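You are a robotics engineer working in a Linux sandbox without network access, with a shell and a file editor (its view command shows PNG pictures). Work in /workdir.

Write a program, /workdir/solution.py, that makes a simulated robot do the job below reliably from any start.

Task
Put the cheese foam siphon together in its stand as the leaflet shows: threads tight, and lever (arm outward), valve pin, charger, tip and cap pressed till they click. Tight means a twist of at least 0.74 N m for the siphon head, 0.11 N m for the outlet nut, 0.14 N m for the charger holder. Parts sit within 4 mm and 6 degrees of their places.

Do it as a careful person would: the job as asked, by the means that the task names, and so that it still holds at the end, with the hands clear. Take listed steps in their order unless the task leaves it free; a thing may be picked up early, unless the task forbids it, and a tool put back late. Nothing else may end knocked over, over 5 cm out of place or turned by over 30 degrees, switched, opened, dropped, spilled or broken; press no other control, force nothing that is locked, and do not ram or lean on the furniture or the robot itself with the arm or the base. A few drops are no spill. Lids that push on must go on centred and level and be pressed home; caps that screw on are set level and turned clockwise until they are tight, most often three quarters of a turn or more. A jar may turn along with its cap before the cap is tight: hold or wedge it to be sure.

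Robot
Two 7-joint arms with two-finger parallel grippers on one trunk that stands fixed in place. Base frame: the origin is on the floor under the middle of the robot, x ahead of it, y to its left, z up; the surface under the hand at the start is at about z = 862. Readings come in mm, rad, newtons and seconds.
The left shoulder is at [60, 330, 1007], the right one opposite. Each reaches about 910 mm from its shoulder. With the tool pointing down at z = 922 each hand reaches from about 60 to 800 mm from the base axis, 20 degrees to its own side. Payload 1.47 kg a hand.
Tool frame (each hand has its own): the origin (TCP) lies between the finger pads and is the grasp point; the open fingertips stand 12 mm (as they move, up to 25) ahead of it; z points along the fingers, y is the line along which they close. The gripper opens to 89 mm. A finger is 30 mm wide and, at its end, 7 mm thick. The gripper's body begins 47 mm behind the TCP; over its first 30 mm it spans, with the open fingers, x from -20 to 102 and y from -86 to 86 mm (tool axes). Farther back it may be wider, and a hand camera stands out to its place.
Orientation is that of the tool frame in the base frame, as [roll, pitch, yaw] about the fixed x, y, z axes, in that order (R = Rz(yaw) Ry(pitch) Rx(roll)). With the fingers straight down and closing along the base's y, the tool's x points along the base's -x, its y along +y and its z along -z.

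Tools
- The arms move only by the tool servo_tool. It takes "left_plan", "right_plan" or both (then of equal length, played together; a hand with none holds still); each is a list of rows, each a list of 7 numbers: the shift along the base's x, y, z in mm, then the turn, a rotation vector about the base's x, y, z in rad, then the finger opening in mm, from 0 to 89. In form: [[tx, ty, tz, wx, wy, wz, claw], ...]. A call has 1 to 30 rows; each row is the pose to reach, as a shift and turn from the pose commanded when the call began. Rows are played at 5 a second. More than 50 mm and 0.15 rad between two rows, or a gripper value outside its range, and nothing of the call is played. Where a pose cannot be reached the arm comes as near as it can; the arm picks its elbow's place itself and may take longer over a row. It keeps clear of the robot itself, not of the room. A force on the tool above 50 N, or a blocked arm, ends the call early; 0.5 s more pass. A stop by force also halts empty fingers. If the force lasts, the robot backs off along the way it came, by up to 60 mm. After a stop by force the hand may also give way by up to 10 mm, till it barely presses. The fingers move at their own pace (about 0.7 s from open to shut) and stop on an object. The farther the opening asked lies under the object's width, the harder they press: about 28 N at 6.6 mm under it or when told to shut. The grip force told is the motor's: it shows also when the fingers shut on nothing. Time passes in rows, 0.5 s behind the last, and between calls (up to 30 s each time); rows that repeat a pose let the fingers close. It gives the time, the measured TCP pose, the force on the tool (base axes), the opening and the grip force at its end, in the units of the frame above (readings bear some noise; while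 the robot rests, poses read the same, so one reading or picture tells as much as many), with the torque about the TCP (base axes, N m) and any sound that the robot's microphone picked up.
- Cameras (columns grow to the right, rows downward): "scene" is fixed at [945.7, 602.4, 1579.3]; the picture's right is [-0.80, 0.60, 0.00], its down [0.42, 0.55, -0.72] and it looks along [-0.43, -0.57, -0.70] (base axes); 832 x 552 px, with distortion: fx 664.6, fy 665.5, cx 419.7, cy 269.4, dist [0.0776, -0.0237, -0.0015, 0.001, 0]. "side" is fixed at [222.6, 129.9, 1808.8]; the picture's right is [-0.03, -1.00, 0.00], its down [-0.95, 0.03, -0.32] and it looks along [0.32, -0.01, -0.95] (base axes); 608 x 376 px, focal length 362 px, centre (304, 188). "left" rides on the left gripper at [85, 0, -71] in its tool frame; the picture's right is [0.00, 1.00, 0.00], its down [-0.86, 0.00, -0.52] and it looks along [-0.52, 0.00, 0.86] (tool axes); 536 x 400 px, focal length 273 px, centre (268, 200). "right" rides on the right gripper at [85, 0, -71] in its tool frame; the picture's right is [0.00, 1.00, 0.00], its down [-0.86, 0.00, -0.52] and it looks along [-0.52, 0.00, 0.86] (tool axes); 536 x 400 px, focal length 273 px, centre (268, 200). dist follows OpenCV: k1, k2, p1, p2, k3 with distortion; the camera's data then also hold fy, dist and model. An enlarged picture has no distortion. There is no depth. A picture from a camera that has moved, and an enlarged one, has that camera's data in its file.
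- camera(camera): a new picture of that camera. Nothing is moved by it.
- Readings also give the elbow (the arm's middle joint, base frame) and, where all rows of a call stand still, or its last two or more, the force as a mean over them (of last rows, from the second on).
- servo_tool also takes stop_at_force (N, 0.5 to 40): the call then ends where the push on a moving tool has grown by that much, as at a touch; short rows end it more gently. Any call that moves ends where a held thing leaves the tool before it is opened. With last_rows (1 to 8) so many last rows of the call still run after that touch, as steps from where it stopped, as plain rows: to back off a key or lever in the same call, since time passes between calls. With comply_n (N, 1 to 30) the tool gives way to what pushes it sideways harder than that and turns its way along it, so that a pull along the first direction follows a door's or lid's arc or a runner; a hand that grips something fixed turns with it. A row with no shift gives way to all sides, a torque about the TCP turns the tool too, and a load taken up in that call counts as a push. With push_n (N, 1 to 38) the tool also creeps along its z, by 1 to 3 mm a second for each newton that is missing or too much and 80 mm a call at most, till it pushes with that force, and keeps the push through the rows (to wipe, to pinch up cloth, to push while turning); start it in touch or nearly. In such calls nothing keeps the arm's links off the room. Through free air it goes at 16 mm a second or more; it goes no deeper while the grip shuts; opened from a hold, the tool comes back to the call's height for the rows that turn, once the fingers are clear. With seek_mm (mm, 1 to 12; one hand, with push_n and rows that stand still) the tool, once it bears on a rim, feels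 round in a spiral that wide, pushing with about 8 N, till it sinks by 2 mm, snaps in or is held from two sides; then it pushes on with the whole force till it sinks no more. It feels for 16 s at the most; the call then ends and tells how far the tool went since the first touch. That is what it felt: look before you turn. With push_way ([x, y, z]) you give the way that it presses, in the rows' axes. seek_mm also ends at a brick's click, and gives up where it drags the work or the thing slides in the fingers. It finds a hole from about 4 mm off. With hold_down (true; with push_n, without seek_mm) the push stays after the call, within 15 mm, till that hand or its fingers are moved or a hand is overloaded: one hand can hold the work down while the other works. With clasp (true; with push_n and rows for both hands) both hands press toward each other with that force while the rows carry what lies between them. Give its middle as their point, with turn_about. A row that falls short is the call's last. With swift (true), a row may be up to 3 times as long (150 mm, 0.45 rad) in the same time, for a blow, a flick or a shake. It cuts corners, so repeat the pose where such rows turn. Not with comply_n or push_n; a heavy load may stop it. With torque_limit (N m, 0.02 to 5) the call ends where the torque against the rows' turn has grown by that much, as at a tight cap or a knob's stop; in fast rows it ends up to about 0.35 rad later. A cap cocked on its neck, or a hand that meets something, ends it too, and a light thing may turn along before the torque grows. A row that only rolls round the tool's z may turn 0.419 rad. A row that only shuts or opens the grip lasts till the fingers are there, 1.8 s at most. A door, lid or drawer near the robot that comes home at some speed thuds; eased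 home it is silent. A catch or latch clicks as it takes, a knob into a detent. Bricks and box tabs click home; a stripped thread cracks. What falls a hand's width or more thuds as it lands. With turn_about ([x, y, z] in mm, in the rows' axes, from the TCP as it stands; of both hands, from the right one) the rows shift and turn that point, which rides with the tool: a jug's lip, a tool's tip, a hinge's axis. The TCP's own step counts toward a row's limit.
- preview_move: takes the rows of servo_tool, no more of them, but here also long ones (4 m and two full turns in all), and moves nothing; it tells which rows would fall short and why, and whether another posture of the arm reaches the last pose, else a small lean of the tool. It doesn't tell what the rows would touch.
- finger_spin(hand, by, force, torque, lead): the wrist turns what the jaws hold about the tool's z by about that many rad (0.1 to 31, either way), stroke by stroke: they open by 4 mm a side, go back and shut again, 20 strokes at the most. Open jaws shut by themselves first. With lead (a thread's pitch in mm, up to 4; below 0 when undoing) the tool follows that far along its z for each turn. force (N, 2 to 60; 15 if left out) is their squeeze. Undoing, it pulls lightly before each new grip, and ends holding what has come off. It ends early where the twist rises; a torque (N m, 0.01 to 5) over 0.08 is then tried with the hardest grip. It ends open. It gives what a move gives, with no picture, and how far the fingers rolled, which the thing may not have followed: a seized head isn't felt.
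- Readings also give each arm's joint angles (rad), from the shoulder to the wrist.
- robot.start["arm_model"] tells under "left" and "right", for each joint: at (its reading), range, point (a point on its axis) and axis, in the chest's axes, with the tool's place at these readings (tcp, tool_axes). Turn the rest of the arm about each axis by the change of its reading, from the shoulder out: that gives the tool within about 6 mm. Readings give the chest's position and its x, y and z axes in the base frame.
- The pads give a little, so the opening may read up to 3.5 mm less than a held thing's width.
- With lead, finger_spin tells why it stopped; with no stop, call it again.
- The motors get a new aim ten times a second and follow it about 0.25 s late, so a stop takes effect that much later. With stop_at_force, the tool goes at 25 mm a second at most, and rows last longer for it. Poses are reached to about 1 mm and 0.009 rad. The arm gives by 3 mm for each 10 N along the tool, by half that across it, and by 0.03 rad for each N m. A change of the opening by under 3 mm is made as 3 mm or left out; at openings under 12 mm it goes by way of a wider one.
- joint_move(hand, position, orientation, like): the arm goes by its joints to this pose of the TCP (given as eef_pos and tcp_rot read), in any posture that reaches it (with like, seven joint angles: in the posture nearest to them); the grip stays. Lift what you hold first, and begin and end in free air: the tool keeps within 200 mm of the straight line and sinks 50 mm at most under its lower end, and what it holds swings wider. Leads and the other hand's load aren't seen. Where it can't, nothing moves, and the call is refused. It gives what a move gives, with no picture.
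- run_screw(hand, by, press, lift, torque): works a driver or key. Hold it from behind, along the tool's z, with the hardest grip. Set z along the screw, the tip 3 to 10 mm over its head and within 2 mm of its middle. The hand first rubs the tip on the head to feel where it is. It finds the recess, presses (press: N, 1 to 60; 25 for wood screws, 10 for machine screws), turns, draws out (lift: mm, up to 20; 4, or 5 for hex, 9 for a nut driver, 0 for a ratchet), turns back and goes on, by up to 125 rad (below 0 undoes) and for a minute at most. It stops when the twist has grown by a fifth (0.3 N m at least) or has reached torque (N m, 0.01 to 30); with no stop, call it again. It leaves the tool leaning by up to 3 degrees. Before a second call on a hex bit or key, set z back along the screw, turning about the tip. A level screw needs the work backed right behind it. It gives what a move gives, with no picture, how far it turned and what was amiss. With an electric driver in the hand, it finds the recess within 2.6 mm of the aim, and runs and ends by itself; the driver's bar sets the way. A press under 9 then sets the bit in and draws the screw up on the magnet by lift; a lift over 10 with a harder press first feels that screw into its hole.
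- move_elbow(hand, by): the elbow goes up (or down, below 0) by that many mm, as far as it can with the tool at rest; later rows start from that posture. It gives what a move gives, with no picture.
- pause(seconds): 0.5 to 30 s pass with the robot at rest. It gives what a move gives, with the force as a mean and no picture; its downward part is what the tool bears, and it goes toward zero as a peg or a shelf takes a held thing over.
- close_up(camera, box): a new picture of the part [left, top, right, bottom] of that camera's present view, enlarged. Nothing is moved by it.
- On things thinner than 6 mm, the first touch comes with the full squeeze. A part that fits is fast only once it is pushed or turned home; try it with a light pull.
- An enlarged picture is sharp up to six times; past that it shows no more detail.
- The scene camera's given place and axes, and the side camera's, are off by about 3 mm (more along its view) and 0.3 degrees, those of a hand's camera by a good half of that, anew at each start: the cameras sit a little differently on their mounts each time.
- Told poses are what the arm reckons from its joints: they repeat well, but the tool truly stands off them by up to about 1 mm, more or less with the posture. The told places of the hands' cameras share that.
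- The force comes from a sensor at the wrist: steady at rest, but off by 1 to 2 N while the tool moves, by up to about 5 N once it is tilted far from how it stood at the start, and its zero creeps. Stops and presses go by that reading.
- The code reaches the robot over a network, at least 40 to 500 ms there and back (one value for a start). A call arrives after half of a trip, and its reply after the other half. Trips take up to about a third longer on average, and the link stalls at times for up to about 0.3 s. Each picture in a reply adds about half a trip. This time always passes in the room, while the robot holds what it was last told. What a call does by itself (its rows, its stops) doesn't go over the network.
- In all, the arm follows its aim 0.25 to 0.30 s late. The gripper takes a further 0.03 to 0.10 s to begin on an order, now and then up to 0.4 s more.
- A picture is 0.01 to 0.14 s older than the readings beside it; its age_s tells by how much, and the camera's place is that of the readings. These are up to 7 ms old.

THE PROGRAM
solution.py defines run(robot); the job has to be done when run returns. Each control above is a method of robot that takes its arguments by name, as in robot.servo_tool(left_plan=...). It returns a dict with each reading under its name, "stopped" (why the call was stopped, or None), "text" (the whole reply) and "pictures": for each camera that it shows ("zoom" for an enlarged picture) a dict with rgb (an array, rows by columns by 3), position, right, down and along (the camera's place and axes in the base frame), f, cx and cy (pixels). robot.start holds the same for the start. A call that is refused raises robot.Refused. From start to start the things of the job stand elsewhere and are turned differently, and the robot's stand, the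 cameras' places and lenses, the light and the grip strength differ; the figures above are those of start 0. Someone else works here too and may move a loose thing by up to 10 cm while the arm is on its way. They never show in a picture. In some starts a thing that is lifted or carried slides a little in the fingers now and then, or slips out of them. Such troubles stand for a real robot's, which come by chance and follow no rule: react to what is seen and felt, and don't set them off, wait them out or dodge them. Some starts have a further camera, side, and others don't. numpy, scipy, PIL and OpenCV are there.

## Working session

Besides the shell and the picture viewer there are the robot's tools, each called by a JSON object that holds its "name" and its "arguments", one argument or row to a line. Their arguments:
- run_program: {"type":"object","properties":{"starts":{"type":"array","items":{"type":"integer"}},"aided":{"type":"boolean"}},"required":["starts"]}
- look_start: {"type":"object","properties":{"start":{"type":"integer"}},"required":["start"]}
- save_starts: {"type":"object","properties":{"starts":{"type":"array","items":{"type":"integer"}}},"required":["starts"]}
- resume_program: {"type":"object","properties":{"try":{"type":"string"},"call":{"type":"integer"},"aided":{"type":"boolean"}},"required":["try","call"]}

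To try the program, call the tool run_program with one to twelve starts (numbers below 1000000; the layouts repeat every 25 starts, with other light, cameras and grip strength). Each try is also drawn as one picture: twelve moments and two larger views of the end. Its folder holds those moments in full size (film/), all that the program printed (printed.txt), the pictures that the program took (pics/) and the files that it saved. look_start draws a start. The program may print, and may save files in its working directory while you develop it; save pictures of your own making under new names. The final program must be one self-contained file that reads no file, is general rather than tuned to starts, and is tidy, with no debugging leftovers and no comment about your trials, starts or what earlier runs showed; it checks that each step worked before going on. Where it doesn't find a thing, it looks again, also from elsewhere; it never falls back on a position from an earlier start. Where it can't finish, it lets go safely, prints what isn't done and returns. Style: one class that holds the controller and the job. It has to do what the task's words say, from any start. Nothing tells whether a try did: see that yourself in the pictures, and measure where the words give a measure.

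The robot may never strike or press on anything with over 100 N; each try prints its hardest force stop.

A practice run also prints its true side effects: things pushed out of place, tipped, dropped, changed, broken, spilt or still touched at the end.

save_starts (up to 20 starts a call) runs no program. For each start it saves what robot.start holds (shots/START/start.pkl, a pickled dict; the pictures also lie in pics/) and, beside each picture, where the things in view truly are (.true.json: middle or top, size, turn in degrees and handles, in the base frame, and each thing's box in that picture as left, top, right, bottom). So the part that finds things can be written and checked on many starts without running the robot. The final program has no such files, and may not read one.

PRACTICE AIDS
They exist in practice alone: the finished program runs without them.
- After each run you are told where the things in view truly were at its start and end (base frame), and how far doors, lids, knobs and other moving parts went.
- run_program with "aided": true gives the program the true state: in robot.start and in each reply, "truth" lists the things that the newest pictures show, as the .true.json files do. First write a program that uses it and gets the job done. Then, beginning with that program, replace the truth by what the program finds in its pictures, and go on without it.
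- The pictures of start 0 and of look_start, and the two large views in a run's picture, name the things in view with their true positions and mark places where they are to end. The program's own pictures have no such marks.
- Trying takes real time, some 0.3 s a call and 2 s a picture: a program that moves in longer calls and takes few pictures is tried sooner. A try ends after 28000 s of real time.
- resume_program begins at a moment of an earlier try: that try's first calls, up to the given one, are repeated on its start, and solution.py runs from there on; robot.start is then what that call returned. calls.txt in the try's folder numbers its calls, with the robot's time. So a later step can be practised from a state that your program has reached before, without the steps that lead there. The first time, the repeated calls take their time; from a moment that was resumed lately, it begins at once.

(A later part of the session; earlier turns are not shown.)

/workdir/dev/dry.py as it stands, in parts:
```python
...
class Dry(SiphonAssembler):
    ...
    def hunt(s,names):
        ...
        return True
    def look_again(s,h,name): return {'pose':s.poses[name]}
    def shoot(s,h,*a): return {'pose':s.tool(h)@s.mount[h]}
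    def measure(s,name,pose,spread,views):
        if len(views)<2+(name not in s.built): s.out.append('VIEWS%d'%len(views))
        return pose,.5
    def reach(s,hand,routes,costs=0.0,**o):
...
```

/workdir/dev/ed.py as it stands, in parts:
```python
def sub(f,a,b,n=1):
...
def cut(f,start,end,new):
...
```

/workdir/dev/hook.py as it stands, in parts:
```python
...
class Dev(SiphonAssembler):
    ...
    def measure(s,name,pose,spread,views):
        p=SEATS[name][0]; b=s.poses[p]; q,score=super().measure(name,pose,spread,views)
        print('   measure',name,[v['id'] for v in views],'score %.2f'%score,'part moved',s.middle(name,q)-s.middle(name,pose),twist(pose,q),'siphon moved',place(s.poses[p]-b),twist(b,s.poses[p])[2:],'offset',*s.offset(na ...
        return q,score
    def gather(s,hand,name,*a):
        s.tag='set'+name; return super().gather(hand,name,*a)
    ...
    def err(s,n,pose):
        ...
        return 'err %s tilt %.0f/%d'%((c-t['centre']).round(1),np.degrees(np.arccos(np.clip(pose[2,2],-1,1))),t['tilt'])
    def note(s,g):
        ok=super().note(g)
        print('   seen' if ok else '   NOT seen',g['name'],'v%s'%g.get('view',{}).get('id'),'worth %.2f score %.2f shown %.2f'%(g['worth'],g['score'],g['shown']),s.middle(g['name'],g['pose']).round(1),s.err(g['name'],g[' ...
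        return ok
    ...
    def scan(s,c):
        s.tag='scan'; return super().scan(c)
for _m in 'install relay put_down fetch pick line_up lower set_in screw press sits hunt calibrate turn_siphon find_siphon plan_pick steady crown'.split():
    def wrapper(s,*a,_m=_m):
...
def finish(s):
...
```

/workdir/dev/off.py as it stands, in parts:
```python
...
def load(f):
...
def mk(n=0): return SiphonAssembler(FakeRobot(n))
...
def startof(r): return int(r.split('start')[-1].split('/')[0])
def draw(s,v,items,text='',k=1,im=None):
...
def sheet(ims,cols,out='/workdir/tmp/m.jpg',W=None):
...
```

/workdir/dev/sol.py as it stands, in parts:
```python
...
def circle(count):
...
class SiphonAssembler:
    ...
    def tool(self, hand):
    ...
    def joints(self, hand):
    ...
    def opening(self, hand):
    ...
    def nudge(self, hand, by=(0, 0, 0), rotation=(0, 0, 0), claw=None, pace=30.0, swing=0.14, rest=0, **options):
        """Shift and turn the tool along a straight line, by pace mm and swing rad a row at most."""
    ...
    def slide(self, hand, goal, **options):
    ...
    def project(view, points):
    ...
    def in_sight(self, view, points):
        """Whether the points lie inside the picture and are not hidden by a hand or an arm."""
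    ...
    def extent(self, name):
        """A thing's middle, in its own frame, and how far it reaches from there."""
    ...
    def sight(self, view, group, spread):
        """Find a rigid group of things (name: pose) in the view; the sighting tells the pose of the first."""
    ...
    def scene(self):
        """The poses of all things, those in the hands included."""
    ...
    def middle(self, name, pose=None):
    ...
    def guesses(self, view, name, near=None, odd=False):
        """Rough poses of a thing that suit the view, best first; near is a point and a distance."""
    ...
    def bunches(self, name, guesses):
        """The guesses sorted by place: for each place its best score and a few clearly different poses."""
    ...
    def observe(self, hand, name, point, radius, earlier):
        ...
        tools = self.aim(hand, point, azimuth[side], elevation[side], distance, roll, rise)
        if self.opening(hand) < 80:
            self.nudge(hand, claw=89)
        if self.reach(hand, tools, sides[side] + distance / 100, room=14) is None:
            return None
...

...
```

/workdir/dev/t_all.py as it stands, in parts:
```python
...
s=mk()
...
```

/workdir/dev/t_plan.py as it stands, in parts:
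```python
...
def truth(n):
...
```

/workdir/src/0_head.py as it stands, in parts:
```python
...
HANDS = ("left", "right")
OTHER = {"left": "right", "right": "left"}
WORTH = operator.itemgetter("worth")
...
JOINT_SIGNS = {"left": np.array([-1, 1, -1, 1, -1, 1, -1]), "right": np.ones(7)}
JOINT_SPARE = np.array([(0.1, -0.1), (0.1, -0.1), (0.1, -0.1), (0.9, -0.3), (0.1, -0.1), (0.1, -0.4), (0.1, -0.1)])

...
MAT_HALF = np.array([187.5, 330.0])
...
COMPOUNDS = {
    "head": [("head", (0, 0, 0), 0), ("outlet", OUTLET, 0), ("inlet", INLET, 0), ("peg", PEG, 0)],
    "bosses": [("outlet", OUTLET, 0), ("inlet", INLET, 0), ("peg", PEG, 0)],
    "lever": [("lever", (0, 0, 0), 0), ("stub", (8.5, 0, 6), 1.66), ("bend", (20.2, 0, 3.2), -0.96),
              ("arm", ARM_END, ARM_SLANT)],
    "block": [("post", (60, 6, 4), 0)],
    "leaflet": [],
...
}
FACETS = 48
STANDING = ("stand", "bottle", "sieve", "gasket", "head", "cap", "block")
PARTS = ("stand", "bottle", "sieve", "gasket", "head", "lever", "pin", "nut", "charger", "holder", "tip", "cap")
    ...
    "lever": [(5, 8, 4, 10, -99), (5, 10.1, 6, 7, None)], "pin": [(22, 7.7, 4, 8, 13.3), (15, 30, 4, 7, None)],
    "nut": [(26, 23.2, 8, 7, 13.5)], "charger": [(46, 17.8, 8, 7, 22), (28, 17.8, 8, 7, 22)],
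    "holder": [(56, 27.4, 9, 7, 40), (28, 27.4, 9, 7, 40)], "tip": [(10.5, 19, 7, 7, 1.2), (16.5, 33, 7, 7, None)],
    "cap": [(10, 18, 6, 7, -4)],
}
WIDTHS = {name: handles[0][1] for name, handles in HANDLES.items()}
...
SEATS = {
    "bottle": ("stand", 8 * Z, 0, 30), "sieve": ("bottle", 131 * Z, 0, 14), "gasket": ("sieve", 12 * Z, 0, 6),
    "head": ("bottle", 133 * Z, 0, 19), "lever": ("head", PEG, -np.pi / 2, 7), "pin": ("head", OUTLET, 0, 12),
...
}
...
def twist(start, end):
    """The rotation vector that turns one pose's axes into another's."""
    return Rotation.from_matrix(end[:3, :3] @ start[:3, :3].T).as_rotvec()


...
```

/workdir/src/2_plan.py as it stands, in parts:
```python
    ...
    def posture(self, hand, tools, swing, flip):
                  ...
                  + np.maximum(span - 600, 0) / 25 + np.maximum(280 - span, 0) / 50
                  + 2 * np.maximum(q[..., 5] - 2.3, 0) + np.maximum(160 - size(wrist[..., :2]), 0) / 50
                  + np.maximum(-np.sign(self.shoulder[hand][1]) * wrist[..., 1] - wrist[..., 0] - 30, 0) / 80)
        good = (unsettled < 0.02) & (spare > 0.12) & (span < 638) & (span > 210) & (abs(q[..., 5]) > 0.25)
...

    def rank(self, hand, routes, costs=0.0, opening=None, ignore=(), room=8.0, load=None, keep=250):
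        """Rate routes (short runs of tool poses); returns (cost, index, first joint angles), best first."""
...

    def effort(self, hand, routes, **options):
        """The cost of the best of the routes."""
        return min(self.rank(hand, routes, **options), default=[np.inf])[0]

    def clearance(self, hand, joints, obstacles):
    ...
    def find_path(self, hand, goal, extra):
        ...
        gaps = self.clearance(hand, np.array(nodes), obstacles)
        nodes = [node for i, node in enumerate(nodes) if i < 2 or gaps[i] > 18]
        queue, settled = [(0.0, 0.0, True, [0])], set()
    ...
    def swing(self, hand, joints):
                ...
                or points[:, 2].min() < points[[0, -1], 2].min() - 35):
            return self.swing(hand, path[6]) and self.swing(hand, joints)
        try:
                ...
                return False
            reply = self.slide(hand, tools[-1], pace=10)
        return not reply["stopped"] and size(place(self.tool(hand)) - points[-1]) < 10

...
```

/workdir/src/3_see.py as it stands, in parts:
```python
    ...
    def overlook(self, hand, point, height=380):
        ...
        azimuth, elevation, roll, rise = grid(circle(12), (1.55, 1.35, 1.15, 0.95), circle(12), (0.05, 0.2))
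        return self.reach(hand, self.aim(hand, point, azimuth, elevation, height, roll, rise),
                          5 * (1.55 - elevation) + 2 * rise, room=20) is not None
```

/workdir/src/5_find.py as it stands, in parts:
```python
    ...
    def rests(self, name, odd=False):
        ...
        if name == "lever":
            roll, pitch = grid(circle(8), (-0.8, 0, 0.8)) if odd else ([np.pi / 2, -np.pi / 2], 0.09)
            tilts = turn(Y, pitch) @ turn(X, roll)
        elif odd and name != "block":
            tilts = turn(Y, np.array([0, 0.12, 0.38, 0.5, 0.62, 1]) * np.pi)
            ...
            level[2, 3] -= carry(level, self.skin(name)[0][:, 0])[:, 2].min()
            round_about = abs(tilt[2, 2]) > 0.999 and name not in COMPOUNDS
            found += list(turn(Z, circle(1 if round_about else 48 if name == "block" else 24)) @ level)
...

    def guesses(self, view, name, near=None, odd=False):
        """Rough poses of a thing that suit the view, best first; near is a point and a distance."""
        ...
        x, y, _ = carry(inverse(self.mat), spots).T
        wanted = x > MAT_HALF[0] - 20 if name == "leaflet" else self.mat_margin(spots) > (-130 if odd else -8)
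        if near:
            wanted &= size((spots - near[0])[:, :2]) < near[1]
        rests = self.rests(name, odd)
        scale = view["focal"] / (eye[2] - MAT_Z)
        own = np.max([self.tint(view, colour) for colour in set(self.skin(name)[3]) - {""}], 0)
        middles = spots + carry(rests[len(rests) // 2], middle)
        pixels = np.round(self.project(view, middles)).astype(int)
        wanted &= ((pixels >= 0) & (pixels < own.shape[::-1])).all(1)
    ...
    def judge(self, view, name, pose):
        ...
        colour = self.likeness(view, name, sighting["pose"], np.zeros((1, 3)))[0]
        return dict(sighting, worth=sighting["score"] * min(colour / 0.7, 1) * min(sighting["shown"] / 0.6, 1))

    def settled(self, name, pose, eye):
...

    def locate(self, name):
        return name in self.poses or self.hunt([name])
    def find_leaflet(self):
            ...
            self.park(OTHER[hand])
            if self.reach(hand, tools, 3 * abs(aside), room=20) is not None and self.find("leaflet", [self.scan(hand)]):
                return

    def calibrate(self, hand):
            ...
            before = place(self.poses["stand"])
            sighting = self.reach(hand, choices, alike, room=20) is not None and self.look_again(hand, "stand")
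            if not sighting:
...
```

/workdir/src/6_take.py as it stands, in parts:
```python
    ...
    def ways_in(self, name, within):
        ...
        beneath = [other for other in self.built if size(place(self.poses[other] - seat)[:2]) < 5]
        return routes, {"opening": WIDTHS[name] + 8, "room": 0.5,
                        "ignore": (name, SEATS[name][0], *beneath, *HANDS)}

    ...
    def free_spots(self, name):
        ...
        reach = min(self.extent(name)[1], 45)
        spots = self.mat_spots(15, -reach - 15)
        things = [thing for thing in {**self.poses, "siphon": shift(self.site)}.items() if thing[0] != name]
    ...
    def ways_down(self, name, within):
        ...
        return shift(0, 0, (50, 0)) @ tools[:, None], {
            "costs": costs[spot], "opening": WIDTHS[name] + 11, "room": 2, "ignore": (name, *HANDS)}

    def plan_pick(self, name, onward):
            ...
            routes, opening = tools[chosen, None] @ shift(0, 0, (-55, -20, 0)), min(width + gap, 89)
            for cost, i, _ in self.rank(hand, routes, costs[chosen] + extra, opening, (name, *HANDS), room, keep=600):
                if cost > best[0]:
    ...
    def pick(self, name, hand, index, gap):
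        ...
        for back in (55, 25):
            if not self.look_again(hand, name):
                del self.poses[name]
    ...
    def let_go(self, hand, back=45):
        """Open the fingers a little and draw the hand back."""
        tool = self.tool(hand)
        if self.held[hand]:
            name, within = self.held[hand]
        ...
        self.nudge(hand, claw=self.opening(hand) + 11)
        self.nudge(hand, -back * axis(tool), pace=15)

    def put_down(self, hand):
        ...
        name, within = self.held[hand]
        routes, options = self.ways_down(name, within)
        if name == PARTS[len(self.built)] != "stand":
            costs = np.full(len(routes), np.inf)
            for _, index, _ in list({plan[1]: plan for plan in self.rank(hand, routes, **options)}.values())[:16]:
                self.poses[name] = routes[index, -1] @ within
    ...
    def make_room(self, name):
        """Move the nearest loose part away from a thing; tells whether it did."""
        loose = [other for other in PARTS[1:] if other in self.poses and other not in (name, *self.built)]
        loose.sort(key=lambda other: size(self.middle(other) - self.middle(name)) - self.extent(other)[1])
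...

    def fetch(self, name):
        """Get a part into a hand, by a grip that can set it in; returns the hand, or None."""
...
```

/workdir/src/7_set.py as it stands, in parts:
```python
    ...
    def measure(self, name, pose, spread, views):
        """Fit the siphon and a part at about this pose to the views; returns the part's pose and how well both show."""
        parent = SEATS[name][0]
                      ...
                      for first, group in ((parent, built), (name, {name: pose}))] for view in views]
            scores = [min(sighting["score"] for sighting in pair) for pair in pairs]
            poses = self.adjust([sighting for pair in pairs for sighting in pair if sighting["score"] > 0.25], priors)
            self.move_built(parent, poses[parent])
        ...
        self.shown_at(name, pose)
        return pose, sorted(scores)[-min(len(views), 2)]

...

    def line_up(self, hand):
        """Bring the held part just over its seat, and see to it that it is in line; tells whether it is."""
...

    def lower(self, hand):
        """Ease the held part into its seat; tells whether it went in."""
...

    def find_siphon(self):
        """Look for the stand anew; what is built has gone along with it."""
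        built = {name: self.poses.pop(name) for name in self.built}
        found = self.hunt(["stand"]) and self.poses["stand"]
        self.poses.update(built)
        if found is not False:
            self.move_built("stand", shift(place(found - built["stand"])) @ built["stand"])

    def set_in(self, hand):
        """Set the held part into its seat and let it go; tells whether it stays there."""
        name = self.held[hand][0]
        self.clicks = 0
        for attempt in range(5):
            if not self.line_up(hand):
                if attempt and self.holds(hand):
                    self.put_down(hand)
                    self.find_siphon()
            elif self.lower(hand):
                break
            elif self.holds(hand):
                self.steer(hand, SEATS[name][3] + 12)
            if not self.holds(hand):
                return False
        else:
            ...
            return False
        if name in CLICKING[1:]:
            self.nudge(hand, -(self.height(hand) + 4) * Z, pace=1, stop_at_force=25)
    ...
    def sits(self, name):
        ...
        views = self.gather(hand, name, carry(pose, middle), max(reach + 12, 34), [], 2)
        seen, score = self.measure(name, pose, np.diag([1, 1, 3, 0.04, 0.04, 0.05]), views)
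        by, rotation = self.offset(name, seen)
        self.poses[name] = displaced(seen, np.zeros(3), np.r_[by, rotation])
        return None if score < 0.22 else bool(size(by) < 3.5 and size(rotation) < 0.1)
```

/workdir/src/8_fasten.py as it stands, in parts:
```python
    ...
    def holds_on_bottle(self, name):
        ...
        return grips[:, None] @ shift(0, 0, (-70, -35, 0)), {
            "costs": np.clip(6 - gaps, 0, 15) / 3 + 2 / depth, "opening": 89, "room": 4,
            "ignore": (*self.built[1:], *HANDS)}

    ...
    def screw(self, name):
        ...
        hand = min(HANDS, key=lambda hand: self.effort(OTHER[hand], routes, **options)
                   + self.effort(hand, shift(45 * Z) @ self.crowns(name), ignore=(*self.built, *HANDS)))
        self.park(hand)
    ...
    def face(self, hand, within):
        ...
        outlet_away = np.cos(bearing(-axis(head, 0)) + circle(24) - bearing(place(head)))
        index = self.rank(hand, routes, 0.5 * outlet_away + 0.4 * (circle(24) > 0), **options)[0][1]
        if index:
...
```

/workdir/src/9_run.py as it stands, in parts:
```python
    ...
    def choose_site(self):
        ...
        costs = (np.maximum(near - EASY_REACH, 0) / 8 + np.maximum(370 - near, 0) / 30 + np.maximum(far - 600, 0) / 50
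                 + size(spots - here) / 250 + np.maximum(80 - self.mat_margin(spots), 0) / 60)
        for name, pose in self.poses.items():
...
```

```bash
cd /workdir; python3 - <<'E'
import sys; sys.path.insert(0,'dev')
from ed import *
sub('src/0_head.py','end[:3, :3] @ start[:3, :3].T','(end @ inverse(start))[:3, :3]')
sub('src/0_head.py','''    "block": [("post"''','''    "tower": [("stand", (0, 0, 0), 0), ("bottle", (0, 0, 8), 0)],
    "block": [("post"''')
sub('src/0_head.py','"cap", "block")','"cap", "block", "tower")')
sub('src/5_find.py','name not in COMPOUNDS','name not in ("head", "lever", "block")')
sub('src/2_plan.py','''                  + 2 * np.maximum(q[..., 5] - 2.3, 0) + np.maximum(160 - size(wrist[..., :2]), 0) / 50
''','''                  + 2 * np.maximum(q[..., 5] - 2.3, 0) + (q[..., 5] < 0) + 5 * np.maximum(-q[..., 5] - 0.7, 0)
                  + np.maximum(160 - size(wrist[..., :2]), 0) / 50
''')
sub('src/2_plan.py','if i < 2 or gaps[i] > 18]','if i < 2 or gaps[i] > 18 and abs(node[5]) > 0.25]')
sub('src/0_head.py','(0.1, -0.4), (0.1, -0.1)])','(0.6, -0.4), (0.1, -0.1)])')
sub('src/2_plan.py','''            return self.swing(hand, path[6]) and self.swing(hand, joints)''','''            between = max(path[[6, 5, 7, 4, 8]], key=lambda angles: min(abs(angles[5]), 0.3))
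            return self.swing(hand, between) and self.swing(hand, joints)''')
sub('src/2_plan.py','''            reply = self.slide(hand, tools[-1], pace=10)
        return not reply["stopped"] and size(place(self.tool(hand)) - points[-1]) < 10''','''            reply = self.slide(hand, tools[-1], pace=10, stop_at_force=8)
        return (not reply["stopped"] and size(place(self.tool(hand)) - points[-1]) < 10
                and abs(self.joints(hand) - joints)[3:].max() < 0.6)''')
sub('src/2_plan.py','''    def effort(self, hand, routes, **options):
        """The cost of the best of the routes."""
        return min(self.rank(hand, routes, **options), default=[np.inf])[0]
''','''    def foresee(self, hand, routes, ignore=(), **options):
        """Rate routes as they will be once the other hand is out of the way."""
        return self.rank(hand, routes, ignore=(*ignore, OTHER[hand]), **options)

    def effort(self, hand, routes, **options):
        return min(self.foresee(hand, routes, **options), default=[np.inf])[0]
''')
sub('src/2_plan.py','def rank(self, hand, routes, costs=0.0, opening=None, ignore=(), room=8.0, load=None, keep=250):','def rank(self, hand, routes, costs=0.0, opening=None, ignore=(), room=8.0, load=None, keep=250):')
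sub('src/6_take.py','''"room": 0.5,
                        "ignore": (name, SEATS[name][0], *beneath, *HANDS)}''','''"room": 0.5, "ignore": (name, SEATS[name][0], *beneath)}''')
sub('src/6_take.py','"ignore": (name, *HANDS)}','"ignore": (name,)}')
sub('src/6_take.py','''self.rank(hand, routes, costs[chosen] + extra, opening, (name, *HANDS), room, keep=600):''','''self.foresee(hand, routes, (name,), costs=costs[chosen] + extra, opening=opening,
                                           room=room):''')
sub('src/6_take.py','for plan in self.rank(hand','for plan in self.rank(hand')
sub('src/6_take.py','''        routes, options = self.ways_down(name, within)
        if name ==''','''        routes, options = self.ways_down(name, within)
        self.park(OTHER[hand])
        if name ==''')
sub('src/8_fasten.py','''"room": 4,
            "ignore": (*self.built[1:], *HANDS)}''','''"room": 4, "ignore": self.built[1:]}''')
sub('src/8_fasten.py','ignore=(*self.built, *HANDS))','ignore=self.built)')
sub('src/8_fasten.py','index = self.rank(hand, routes, 0.5 *','index = self.foresee(hand, routes, costs=0.5 *')
sub('src/8_fasten.py','"ignore": (name, *HANDS)','"ignore": (name,)')
cut('src/6_take.py','''        tool = self.tool(hand)
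        if self.held[hand]:''','''        self.nudge(hand, -back''','''        tool, width = self.tool(hand), self.opening(hand)
        if self.held[hand]:
            name, within = self.held[hand]
            self.poses[name], self.held[hand], width = tool @ within, None, max(width, WIDTHS[name])
        self.nudge(hand, claw=width + 11)
''')
cut('src/6_take.py','''        loose = [other''','''    def fetch(''','''        gaps = {other: self.gaps(self.middle(name)[None], other, self.poses[other])[0].min()
                for other in PARTS[1:] if other in self.poses and other not in (name, *self.built)}
        return any(self.relay(other) for other in sorted(gaps, key=gaps.get)
                   if gaps[other] < self.extent(name)[1] + (70 if other == "bottle" else 25))

''')
sub('src/7_set.py','''            scores = [min(sighting["score"] for sighting in pair) for pair in pairs]
''','''            scores = [[sighting["score"] for sighting in pair] for pair in pairs]
''')
sub('src/7_set.py','return pose, sorted(scores)[-min(len(views), 2)]','return pose, np.sort(scores, 0)[-2:].mean(0) > 0.25')
sub('src/7_set.py','''"""Fit the siphon and a part at about this pose to the views; returns the part's pose and how well both show."""''','''"""Fit the siphon and a part at about this pose to the views; returns the part's pose and whether each shows."""''')
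cut('src/7_set.py','    def line_up(','    def lower(','''    def measure_held(self, hand, views):
        """See how the held part sits in the fingers and over its seat; tells whether the siphon and the part show."""
        name, within = self.held[hand]
        squash = inverse(within) @ np.diag([1, self.opening(hand) / WIDTHS[name] if name in SQUASHED else 1, 1, 1]) @ within
        axes = np.kron(np.eye(2), self.tool(hand)[:3, :3])
        for play in (1, 3):
            spread = axes @ np.diag([2.5 * play, 1, 2.5 * play, 0.03, 0.1 * play, 0.03]) @ axes.T
            pose, shown = self.measure(name, self.tool(hand) @ within @ squash, spread, views)
            self.held[hand] = name, inverse(self.tool(hand)) @ pose @ inverse(squash) if shown[1] else within
            if shown[1]:
                break
        return shown

    def line_up(self, hand):
        """Bring the held part just over its seat, and see to it that it is in line; tells whether it is."""
        name, within = self.held[hand]
        depth = SEATS[name][3]
        by, rotation = self.offset(name, self.scene()[name])
        if size(by[:2]) > 12 or size(rotation) > 0.15:
            routes, options = self.ways_in(name, within)
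            self.park(OTHER[hand])
            if self.reach(hand, routes[:1] if name == "lever" else routes, **options) is None or not self.holds(hand):
                return False
        self.steer(hand, depth + 12, pace=6, stop_at_force=5)
        point, radius = place(self.seat(name)) + (depth + 10) * Z, max(WIDTHS[name] / 2 + 18, 34)
        views = self.gather(OTHER[hand], name, point, radius, [self.shoot(hand, point, radius)], 2)
        siphon_shows, part_shows = self.measure_held(hand, views)
        if not siphon_shows:
            self.nudge(hand, 30 * Z)
            self.park(hand)
            self.find_siphon()
        elif part_shows and size(self.offset(name, self.scene()[name])[1]) < 0.15:
            return not self.steer(hand, depth + 3, pace=4, stop_at_force=5)["stopped"]
        return False

''')
cut('src/7_set.py','    def find_siphon(','        if name in CLICKING[1:]','''    def find_siphon(self):
        """Look for the stand anew; what is built has gone along with it."""
        name = "tower" if "bottle" in self.built else "stand"
        built = {part: self.poses.pop(part) for part in self.built}
        moved = shift(place(self.poses.pop(name) - built["stand"]) * (X + Y)) if self.hunt([name]) else np.eye(4)
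        self.poses.update({part: moved @ pose for part, pose in built.items()})
        self.site = place(self.poses["stand"])

    def set_in(self, hand):
        """Set the held part into its seat and let it go; tells whether it stays there."""
        name = self.held[hand][0]
        self.clicks = 0
        for _ in range(4):
            if self.line_up(hand):
                if self.lower(hand):
                    break
                self.nudge(hand, 10 * Z)
            if not self.holds(hand):
                return False
        else:
            self.put_down(hand)
            return False
''')
sub('src/7_set.py','''        seen, score = self.measure(name, pose, np.diag([1, 1, 3, 0.04, 0.04, 0.05]), views)''','''        seen, shown = self.measure(name, pose, np.diag([1, 1, 3, 0.04, 0.04, 0.05]), views)''')
sub('src/7_set.py','return None if score < 0.22 else bool(size(by) < 3.5 and size(rotation) < 0.1)','return bool(size(by) < 3.5 and size(rotation) < 0.1) if shown[1] else None')
sub('dev/dry.py','return pose,.5','return pose,[True,True]')
sub('dev/hook.py',"q,score=super().measure(name,pose,spread,views)","s.sc=[]; q,score=super().measure(name,pose,spread,views); sc=np.reshape(s.sc,(-1,2))[-len(views):]")
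sub('dev/hook.py',"'score %.2f'%score","'score %.2f'%np.sort(sc,0)[-2:].mean(0).min()")
sub('dev/hook.py',"s.err(p,s.poses[p]))","s.err(p,s.poses[p]),*sc.T)")
sub('dev/hook.py',"    def gather(s","    sc=[]\n    def sight(s,*a):\n        g=super().sight(*a); s.sc=s.sc[-20:]+[g['score']]; return g\n    def gather(s")
E
cat dev/t_all.py; cat dev/e3.py; grep -h ' seen' runs/017*/printed.txt runs/012*/printed.txt runs/009*/printed.txt | awk '$3 ~ /^v/ {v=substr($3,2)+0; if(v<28) a[$2]=a[$2]" "$5} END {for(k in a) print k,a[k]}' | sed 's/0\.//g'
```

```text
# fit all close views, store sightings' poses
from off import *
s=mk()
try: old=pickle.load(open('/workdir/tmp/fits.pkl','rb'))
except Exception: old={}
names=sys.argv[1:] or PARTS
LF=[shift(12.7,0,-5)@a@b@shift(-12.7,0,5) for a in (np.eye(4),turn(Y,np.pi)) for b in (np.eye(4),turn(heading(0,-0.39),np.pi))]
for n in names:
    sc=[];dz=[]
    for f in [f for r in runs() for f in sorted(glob.glob(r+'/v*_%s.pkl'%n))]:
        v=load(f); poses={k:truth_pose(k,t) for k,t in v['truth'].items()}
        up=v['truth'][n]['tilt']<30
        S=np.diag([3,3,2.5,.01 if up else .05,.01 if up else .05,.1])
        if n=='lever': S[3,3]=S[4,4]=0.15
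        G=[s.sight(v,n,poses[n]@flip,S,poses) for flip in ([np.eye(4)] if n!='lever' else LF)]
        if n in('pin','charger','lever') and max(g['score'] for g in G)<0.3:
            c=carry(poses[n],s.extent(n)[0])
            G+=[s.sight(v,n,shift(c)@turn(Z,a)@shift(-c)@poses[n]@flip,S,poses) for a in circle(16) for flip in ([np.eye(4)] if n!='lever' else LF[:2])]
        G=[g for g in G if g]
        if not G: continue
        g=max(G,key=lambda g:g['score']); old[f]=(n,g['pose'],g['score']); sc.append(g['score']); dz.append(carry(g['pose'],s.extent(n)[0])[2]-carry(poses[n],s.extent(n)[0])[2])
    print('%-8s'%n,np.sort(sc),'dz %.1f +- %.1f'%(np.median(dz),np.std(dz)))
pickle.dump(old,open('/workdir/tmp/fits.pkl','wb'))
def run(robot):
    s=Dev(robot); s.tag='start'
    views=[s.develop(c,p) for c,p in robot.start['pictures'].items()]
    print(s.find_mat([v for v in views if v['camera']!='side']),place(s.mat),np.degrees(bearing(axis(s.mat,0))))
    s.poses={n:truth_pose(n,t) for n,t in s.truth.items()}
    s.poses.setdefault('leaflet',s.mat@shift(210,0,-10)@turn(Y,LEAFLET_LEAN))
    for h,y in (('left',165),('right',-165)):
        print(h,s.overlook(h,carry(s.mat,np.array([0,y,0.]))))
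    s.tag='survey'
    for h in HANDS: s.shoot(h)
    for y in (-165,165): s.shoot('scene',carry(s.mat,np.array([0,y,0.])),200)
    s.tag='fingers'
    for h in HANDS:
        s.nudge(h,claw=30,rest=1); s.shoot(h,carry(s.tool(h),15*Z),26); s.nudge(h,claw=89)
    s.poses.update({n:truth_pose(n,t) for n,t in s.truth.items()})
    for h in HANDS:
        s.park(OTHER[h])
        for n in PARTS:
            if n not in s.truth: print('unseen',n); continue
            c=np.array(s.truth[n]['centre'],float)
            if (c[1]>0)!=(h=='left'): continue
            r=max(s.truth[n]['size'])/2+14; s.tag=n; first=None
            for k in range(2):
                az,el,roll,rise=grid(circle(12),(1.4,1.2,1.0,.8),circle(8),(0.1,0.3))
                cost=abs(el-1.2)*2.
                if k: cost=cost+20*np.maximum(0.55-np.arccos(np.clip(heading(az,el)@first,-1,1)),0)
                i=s.reach(h,s.aim(h,c,az,el,150+1.3*r,roll,rise),cost,room=15)
                if i is None: print('no view',n); break
                first=heading(az[i],el[i]); s.shoot(h,c,r)
    finish(s)
sieve  79 75 79 81 83 85 77 72 77
stand  62 63 51 54 62 65 50 52 60 59 57 53 63 65 53 61 66 67 57 53 62 61 54 57 57 57 51 62 64 54 68 58 62 59 53 54 61 55
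cap  71 67 68 78 70 72 76 73 74
nut  54 64 67 55 62 62 60 61 51
block  47 50 48 48 46 48 55 47 55
tip  61 85 69 72 61 52 82 66 81
gasket  82 79 85 84 78 75 85 77 85
leaflet  67 78 70 73 57 57 60 52 52
pin  54 71 62 58 50 51 60 50 61
charger  73 78 69 77 73 75 80 73 78
holder  58 57 67 60 63 75 54 64 52
lever  74 69 73 69 58 71 65 70
head  49 62 61 40 52 60 63 63 63
bottle  66 59 61 70 49 57 58 73 62
```

```bash
cd /workdir; dev/mk; cat > tmp/a.py <<'E'
import sys; sys.path.insert(0,'/workdir/dev')
from off import *
from t_plan import truth
ims=[]
for run,name in (('008_start15','lever'),('008_start18','lever'),('008_start18','tip'),('008_start6','charger')):
    s=mk(startof(run)); last=load(sorted(glob.glob('runs/%s/v*'%run))[-1]); c=np.array(truth(startof(run))[name]['centre'])
    for f in sorted(glob.glob('runs/%s/v*scan.pkl'%run))[:2]:
        v=load(f); s.mat=v['mat']; s.mat_colour=last['mat_colour']; s.poses={k:p for k,p in last['poses'].items() if k not in(name,'leaflet')}
        px=s.project(v,c)
        if not s.in_sight(v,c[None])[0]: print(f,'not in sight',px); continue
        r=s.rests; 
        for odd in (False,True):
            s.rests=lambda n,o=False:r(n,odd)
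            t=time.time(); B=s.bunches(name,s.guesses(v,name,None,True))
            print(f[5:],name,odd,'%.0fs'%(time.time()-t),[('%.2f'%sc,int(size(s.middle(name,p[0])-c))) for sc,p in B[:7]])
        s.rests=r
        im=draw(s,v,[],run+name); cv2.circle(im,tuple(px.astype(int)),40,(0,0,255),2); ims.append(im)
sheet(ims,3,W=520)
E
python3 tmp/a.py
```

```text
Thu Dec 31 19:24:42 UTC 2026
runs/008_start15/v005_left_scan.pkl not in sight [1183.75  415.58]
008_start15/v006_right_scan.pkl lever False 9s [('0.37', 550), ('0.34', 587), ('0.33', 602), ('0.29', 470), ('0.29', 603), ('0.28', 401), ('0.28', 420)]
008_start15/v006_right_scan.pkl lever True 89s [('0.42', 8), ('0.39', 548), ('0.39', 583), ('0.38', 249), ('0.37', 197), ('0.36', 562), ('0.34', 597)]
008_start18/v005_left_scan.pkl lever False 10s [('0.35', 3), ('0.29', 238), ('0.28', 540), ('0.28', 231), ('0.27', 204), ('0.26', 174), ('0.26', 438)]
008_start18/v005_left_scan.pkl lever True 87s [('0.37', 36), ('0.37', 509), ('0.37', 46), ('0.36', 3), ('0.36', 61), ('0.35', 498), ('0.34', 455)]
008_start18/v006_right_scan.pkl lever False 8s [('0.33', 3), ('0.29', 590), ('0.28', 461), ('0.28', 606), ('0.27', 343), ('0.26', 22), ('0.26', 544)]
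008_start18/v006_right_scan.pkl lever True 86s [('0.39', 487), ('0.38', 124), ('0.38', 35), ('0.37', 268), ('0.36', 290), ('0.35', 398), ('0.35', 3)]
runs/008_start18/v005_left_scan.pkl not in sight [  -3.54 -103.76]
runs/008_start18/v006_right_scan.pkl not in sight [750.02 540.73]
runs/008_start6/v005_left_scan.pkl not in sight [852.87 -99.5 ]
008_start6/v006_right_scan.pkl charger False 1s [('0.77', 1), ('0.48', 194), ('0.37', 197), ('0.36', 202), ('0.35', 196), ('0.34', 225), ('0.32', 219)]
008_start6/v006_right_scan.pkl charger True 1s [('0.78', 9), ('0.48', 194), ('0.46', 22), ('0.39', 199), ('0.37', 197), ('0.37', 200), ('0.36', 211)]
```

View /workdir/tmp/m.jpg

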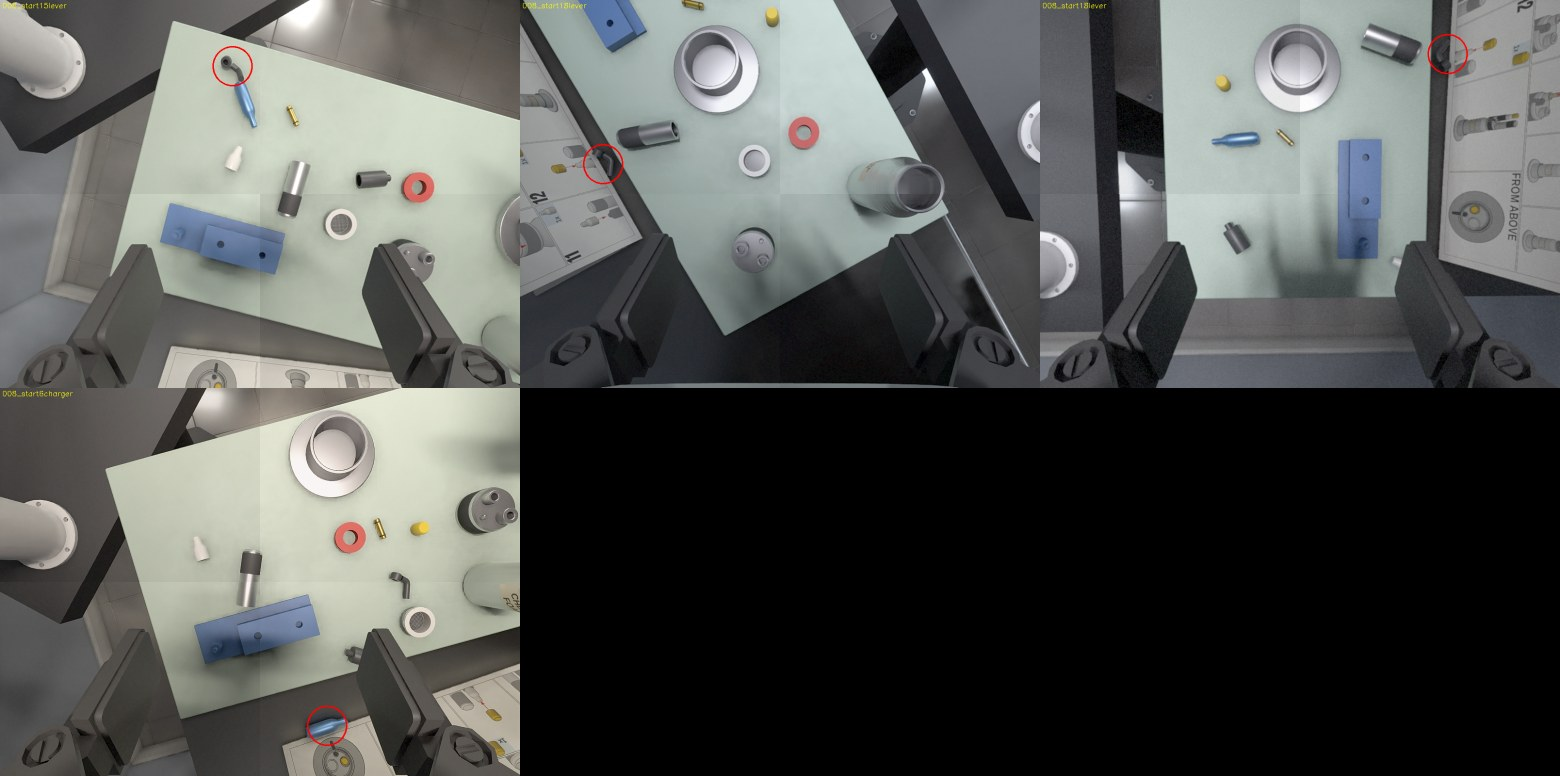

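```bash
cd /workdir; python3 - <<'E'
import sys; sys.path.insert(0,'dev')
from ed import *
sub('src/0_head.py','''    "nut": [(26, 23.2, 8, 7, 13.5)], "charger": [(46, 17.8, 8, 7, 22), (28, 17.8, 8, 7, 22)],
    "holder": [(56, 27.4, 9, 7, 40), (28, 27.4, 9, 7, 40)], "tip": [(10.5, 19, 7, 7, 1.2), (16.5, 33, 7, 7, None)],
    "cap": [(10, 18, 6, 7, -4)],
''','''    "nut": [(26, 23.2, 8, 7, 13.5), (22, 44, 8, 7, None)],
    "charger": [(46, 17.8, 8, 7, 22), (28, 17.8, 8, 7, 22), (32.6, 65.2, 8, 7, None)],
    "holder": [(56, 27.4, 9, 7, 40), (28, 27.4, 9, 7, 40), (38.5, 77, 9, 7, None)],
    "tip": [(10.5, 19, 7, 7, 1.2), (16.5, 33, 7, 7, None)], "cap": [(10, 18, 6, 7, -4)],
''')
sub('src/0_head.py','FACETS = 48\n','''# The edges of these things show less clearly than those of the others.
FAINT = ("stand", "tower", "bottle", "head", "pin", "nut", "holder", "block", "leaflet")
# Where a camera looks over the mat from: (along the mat's x, to the hand's own side, height).
OVERLOOKS = ((0, 165, 380), (110, 230, 320), (-100, 230, 320), (110, 0, 320), (-100, 0, 320))
FACETS = 48
''')
sub('src/5_find.py','grid(circle(8), (-0.8, 0, 0.8))','grid(circle(12), (-1, -0.5, 0, 0.5, 1))')
sub('src/5_find.py','elif odd and name != "block":','elif odd:')
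sub('src/5_find.py','''    def guesses(self, view, name, near=None, odd=False):''','''    def guesses(self, view, name, near=None, odd=False, off_mat=False):''')
cut('src/5_find.py','''        wanted = x > MAT_HALF[0] - 20''','''        rests = self.rests''','''        if near:
            wanted = size((spots - near[0])[:, :2]) < near[1]
        elif name == "leaflet":
            wanted = x > MAT_HALF[0] - 20
        else:
            wanted = ((self.mat_margin(spots) < -8) == off_mat) & (x > -MAT_HALF[0] - 8)
''')
sub('src/5_find.py','''        return dict(sighting, worth=sighting["score"] * min(colour / 0.7, 1) * min(sighting["shown"] / 0.6, 1))
''','''        edges = sighting["score"] / (0.55 if name in FAINT else 0.72) * min(sighting["shown"] / 0.6, 1)
        return dict(sighting, edges=edges, worth=edges * min(colour / 0.7, 1), view=view)
''')
cut('src/5_find.py','    def note(','    def locate(','''    def clashes(self, name, pose):
        """Whether a thing at this pose would lie partly inside another one."""
        own = self.balls_at(name, pose)[::3]
        others = [self.balls_at(*thing) for thing in self.poses.items() if thing[0] not in (name, "leaflet")]
        return any(np.mean((size(own[:, None, :3] - balls[:, :3]) < balls[:, 3]).any(1)) > 0.2 for balls in others)

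    def note(self, sighting, needed):
        """Keep the pose of a sighted thing if the sighting is worth that much; returns it if so."""
        if sighting["worth"] < needed:
            return None
        name = sighting["name"]
        pose = self.settled(name, sighting["pose"], place(sighting["view"]["pose"]))
        if self.clashes(name, pose):
            return None
        self.poses[name] = pose
        return sighting

    def close_look(self, camera, name, pose):
        return self.shoot(camera, self.middle(name, pose), self.extent(name)[1] + 12)

    def best_fit(self, view, name, poses):
        best = max((self.judge(view, name, pose) for pose in poses), key=WORTH)
        return max(best, self.judge(view, name, best["pose"]), key=WORTH)

    def find(self, name, views, **where):
        """Search the views for a thing; returns the best sighting of it on enlarged pictures."""
        leads = [(score, view["camera"], poses) for view in views
                 for score, poses in self.bunches(name, self.guesses(view, name, **where))]
        best = {"name": name, "worth": 0.0}
        for _, camera, poses in sorted(leads, key=lambda lead: -lead[0])[:4]:
            if best["worth"] < SURE:
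                view = self.close_look(camera, name, poses[0])
                best = max(best, self.best_fit(view, name, poses[:12 if where.get("odd") else 5]), key=WORTH)
        return best

    def look_again(self, hand, name, pose, roam=True):
        """Fit a thing anew from where the hand is, there or (if it may roam) near by; returns the sighting or None."""
        view = self.close_look(hand, name, pose)
        best = self.best_fit(view, name, [pose])
        best["worth"] = max(best["worth"], best["edges"] - 0.15)
        if best["worth"] < SURE and name in PARTS[1:]:
            guesses = self.guesses(view, name, (self.middle(name, pose), 14), odd=True)
            for _, poses in self.bunches(name, guesses)[:2]:
                best = max(best, self.best_fit(view, name, poses[:12]), key=WORTH)
        if best["worth"] < LIKELY and roam:
            best = self.find(name, [self.scan(hand)], near=(place(pose), 160))
        return self.note(best, LIKELY)

    def examine(self, name, pose):
        """Look from near at what may be the thing; tells whether it is."""
        point = self.middle(name, pose)
        hand = min(self.free_hands(), key=lambda hand: size(self.shoulder[hand] - point))
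        self.park(OTHER[hand])
        return self.overlook(hand, point, 200 + 1.5 * self.extent(name)[1]) and self.look_again(hand, name, pose, False)

    def free_hands(self):
        return [hand for hand in HANDS if not self.held[hand]]

    def survey(self, along, across, height):
        """Views of the mat by the free hands from these places."""
        views = []
        for hand in self.free_hands()[:2 if across else 1]:
            point = carry(self.mat, np.array([along, across * np.sign(self.shoulder[hand][1]), 0]))
            if not views and size((place(self.tool(OTHER[hand])) - point)[:2]) < 250:
                self.park(OTHER[hand])
            if self.overlook(hand, point, height):
                views.append(self.scan(hand))
        return views

    def hunt(self, names):
        """Look over the mat from one place after another till these things are found; tells whether they are."""
        for name in names:
            self.poses.pop(name, None)
        decoys = {name: [] for name in names}
        for overlook in OVERLOOKS:
            views, doubts = self.survey(*overlook), []
            for name in names:
                if name not in self.poses:
                    doubts.append(self.find(name, views))
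                    self.note(doubts[-1], SURE if len(names) > 1 else np.inf)
            for odd, off_mat in itertools.product((False, True), repeat=2):
                doubts += [self.find(name, views, odd=odd, off_mat=off_mat) for name in names
                           if name in PARTS[1:] and name not in self.poses
                           and 0 < odd + off_mat < 2 + (overlook != OVERLOOKS[0])
                           and max(doubt["worth"] for doubt in doubts if doubt["name"] == name) < 1]
            for doubt in sorted(doubts, key=WORTH, reverse=True):
                name = doubt["name"]
                if name in self.poses or doubt["worth"] < LIKELY / 2:
                    continue
                spot = self.middle(name, doubt["pose"])
                if sum(size(spot - decoy) < 20 for decoy in decoys[name]) < 2 and not self.examine(name, doubt["pose"]):
                    decoys[name].append(spot)
            if all(name in self.poses for name in names):
                return True
        return False

''')
sub('src/0_head.py','FACETS = 48\n','SURE, LIKELY = 0.8, 0.64\nFACETS = 48\n')
sub('src/5_find.py','''            if self.reach(hand, tools, 3 * abs(aside), room=20) is not None and self.find("leaflet", [self.scan(hand)]):
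''','''            if (self.reach(hand, tools, 3 * abs(aside), room=20) is not None
                    and self.note(self.find("leaflet", [self.scan(hand)]), LIKELY)):
''')
sub('src/5_find.py','''            sighting = self.reach(hand, choices, alike, room=20) is not None and self.look_again(hand, "stand")''','''            sighting = (self.reach(hand, choices, alike, room=20) is not None
                        and self.look_again(hand, "stand", self.poses["stand"]))''')
t=open('src/5_find.py').read(); i=t.rindex('    def look_again('); open('src/5_find.py','w').write(t[:i])
sub('src/6_take.py','self.look_again(hand, name):','self.look_again(hand, name, self.poses[name]):')
sub('src/3_see.py','''        return self.reach(hand, self.aim(hand, point''','''        if self.opening(hand) < 80:
            self.nudge(hand, claw=89)
        return self.reach(hand, self.aim(hand, point''')
sub('src/9_run.py','np.maximum(80 - self.mat_margin(spots), 0) / 60','np.maximum(130 - self.mat_margin(spots), 0) / 40')
sub('src/6_take.py','self.mat_spots(15, -reach - 15)','self.mat_spots(15, -55)')
sub('dev/hook.py',"    def note(s,g):\n        ok=super().note(g)\n","    def note(s,g,n):\n        ok=super().note(g,n)\n        if 'pose' not in g: print('   NOT seen',g); return ok\n")
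sub('dev/hook.py',"find_siphon plan_pick","examine plan_pick")
sub('dev/dry.py',"def look_again(s,h,name)","def look_again(s,h,name,*a)")
open('dev/e8.py','w').write('''def run(robot):
    s=Dev(robot)
    try:
        s.prepare()
        for n in ('lever','charger','pin','tip','nut','holder','cap','gasket'): s.relay(n)
    except Exception: traceback.print_exc(file=sys.stdout)
    finish(s)
''')
E
dev/dryall 3 9 17 11; dev/mk e7
```

```text
3 ....| lev r4.0/-75 ......calls 362 39s
Not fitted: lever, pin, nut, charger, holder, tip, cap
17 ~hol l1.8/-90 ~sta l0.5/-15 [445. -75.] ....| lev -inf/0! ~lev -inf/0! FAIL-make_room calls 149 28s
9 ~cha r3.9/910 ~sta r0.4/0 [ 477. -140.] ....| lev r3.2/90 ....| tip r5.2/-105 .calls 408 69s
11 ~bot r1.7/985 ~hol r2.7/1090 ~sta r0.3/0 [510. -68.] ...........calls 400 64s
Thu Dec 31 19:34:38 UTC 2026
```

```bash
cd /workdir; ls; wc -l src/*.py
```

```text
__pycache__
dev
pics
runs
shots
solution.py
src
start0
tmp
   278 src/0_head.py
    58 src/1_init.py
   276 src/2_plan.py
   125 src/3_see.py
   167 src/4_fit.py
   281 src/5_find.py
   216 src/6_take.py
   186 src/7_set.py
   152 src/8_fasten.py
    94 src/9_run.py
  1833 total
```

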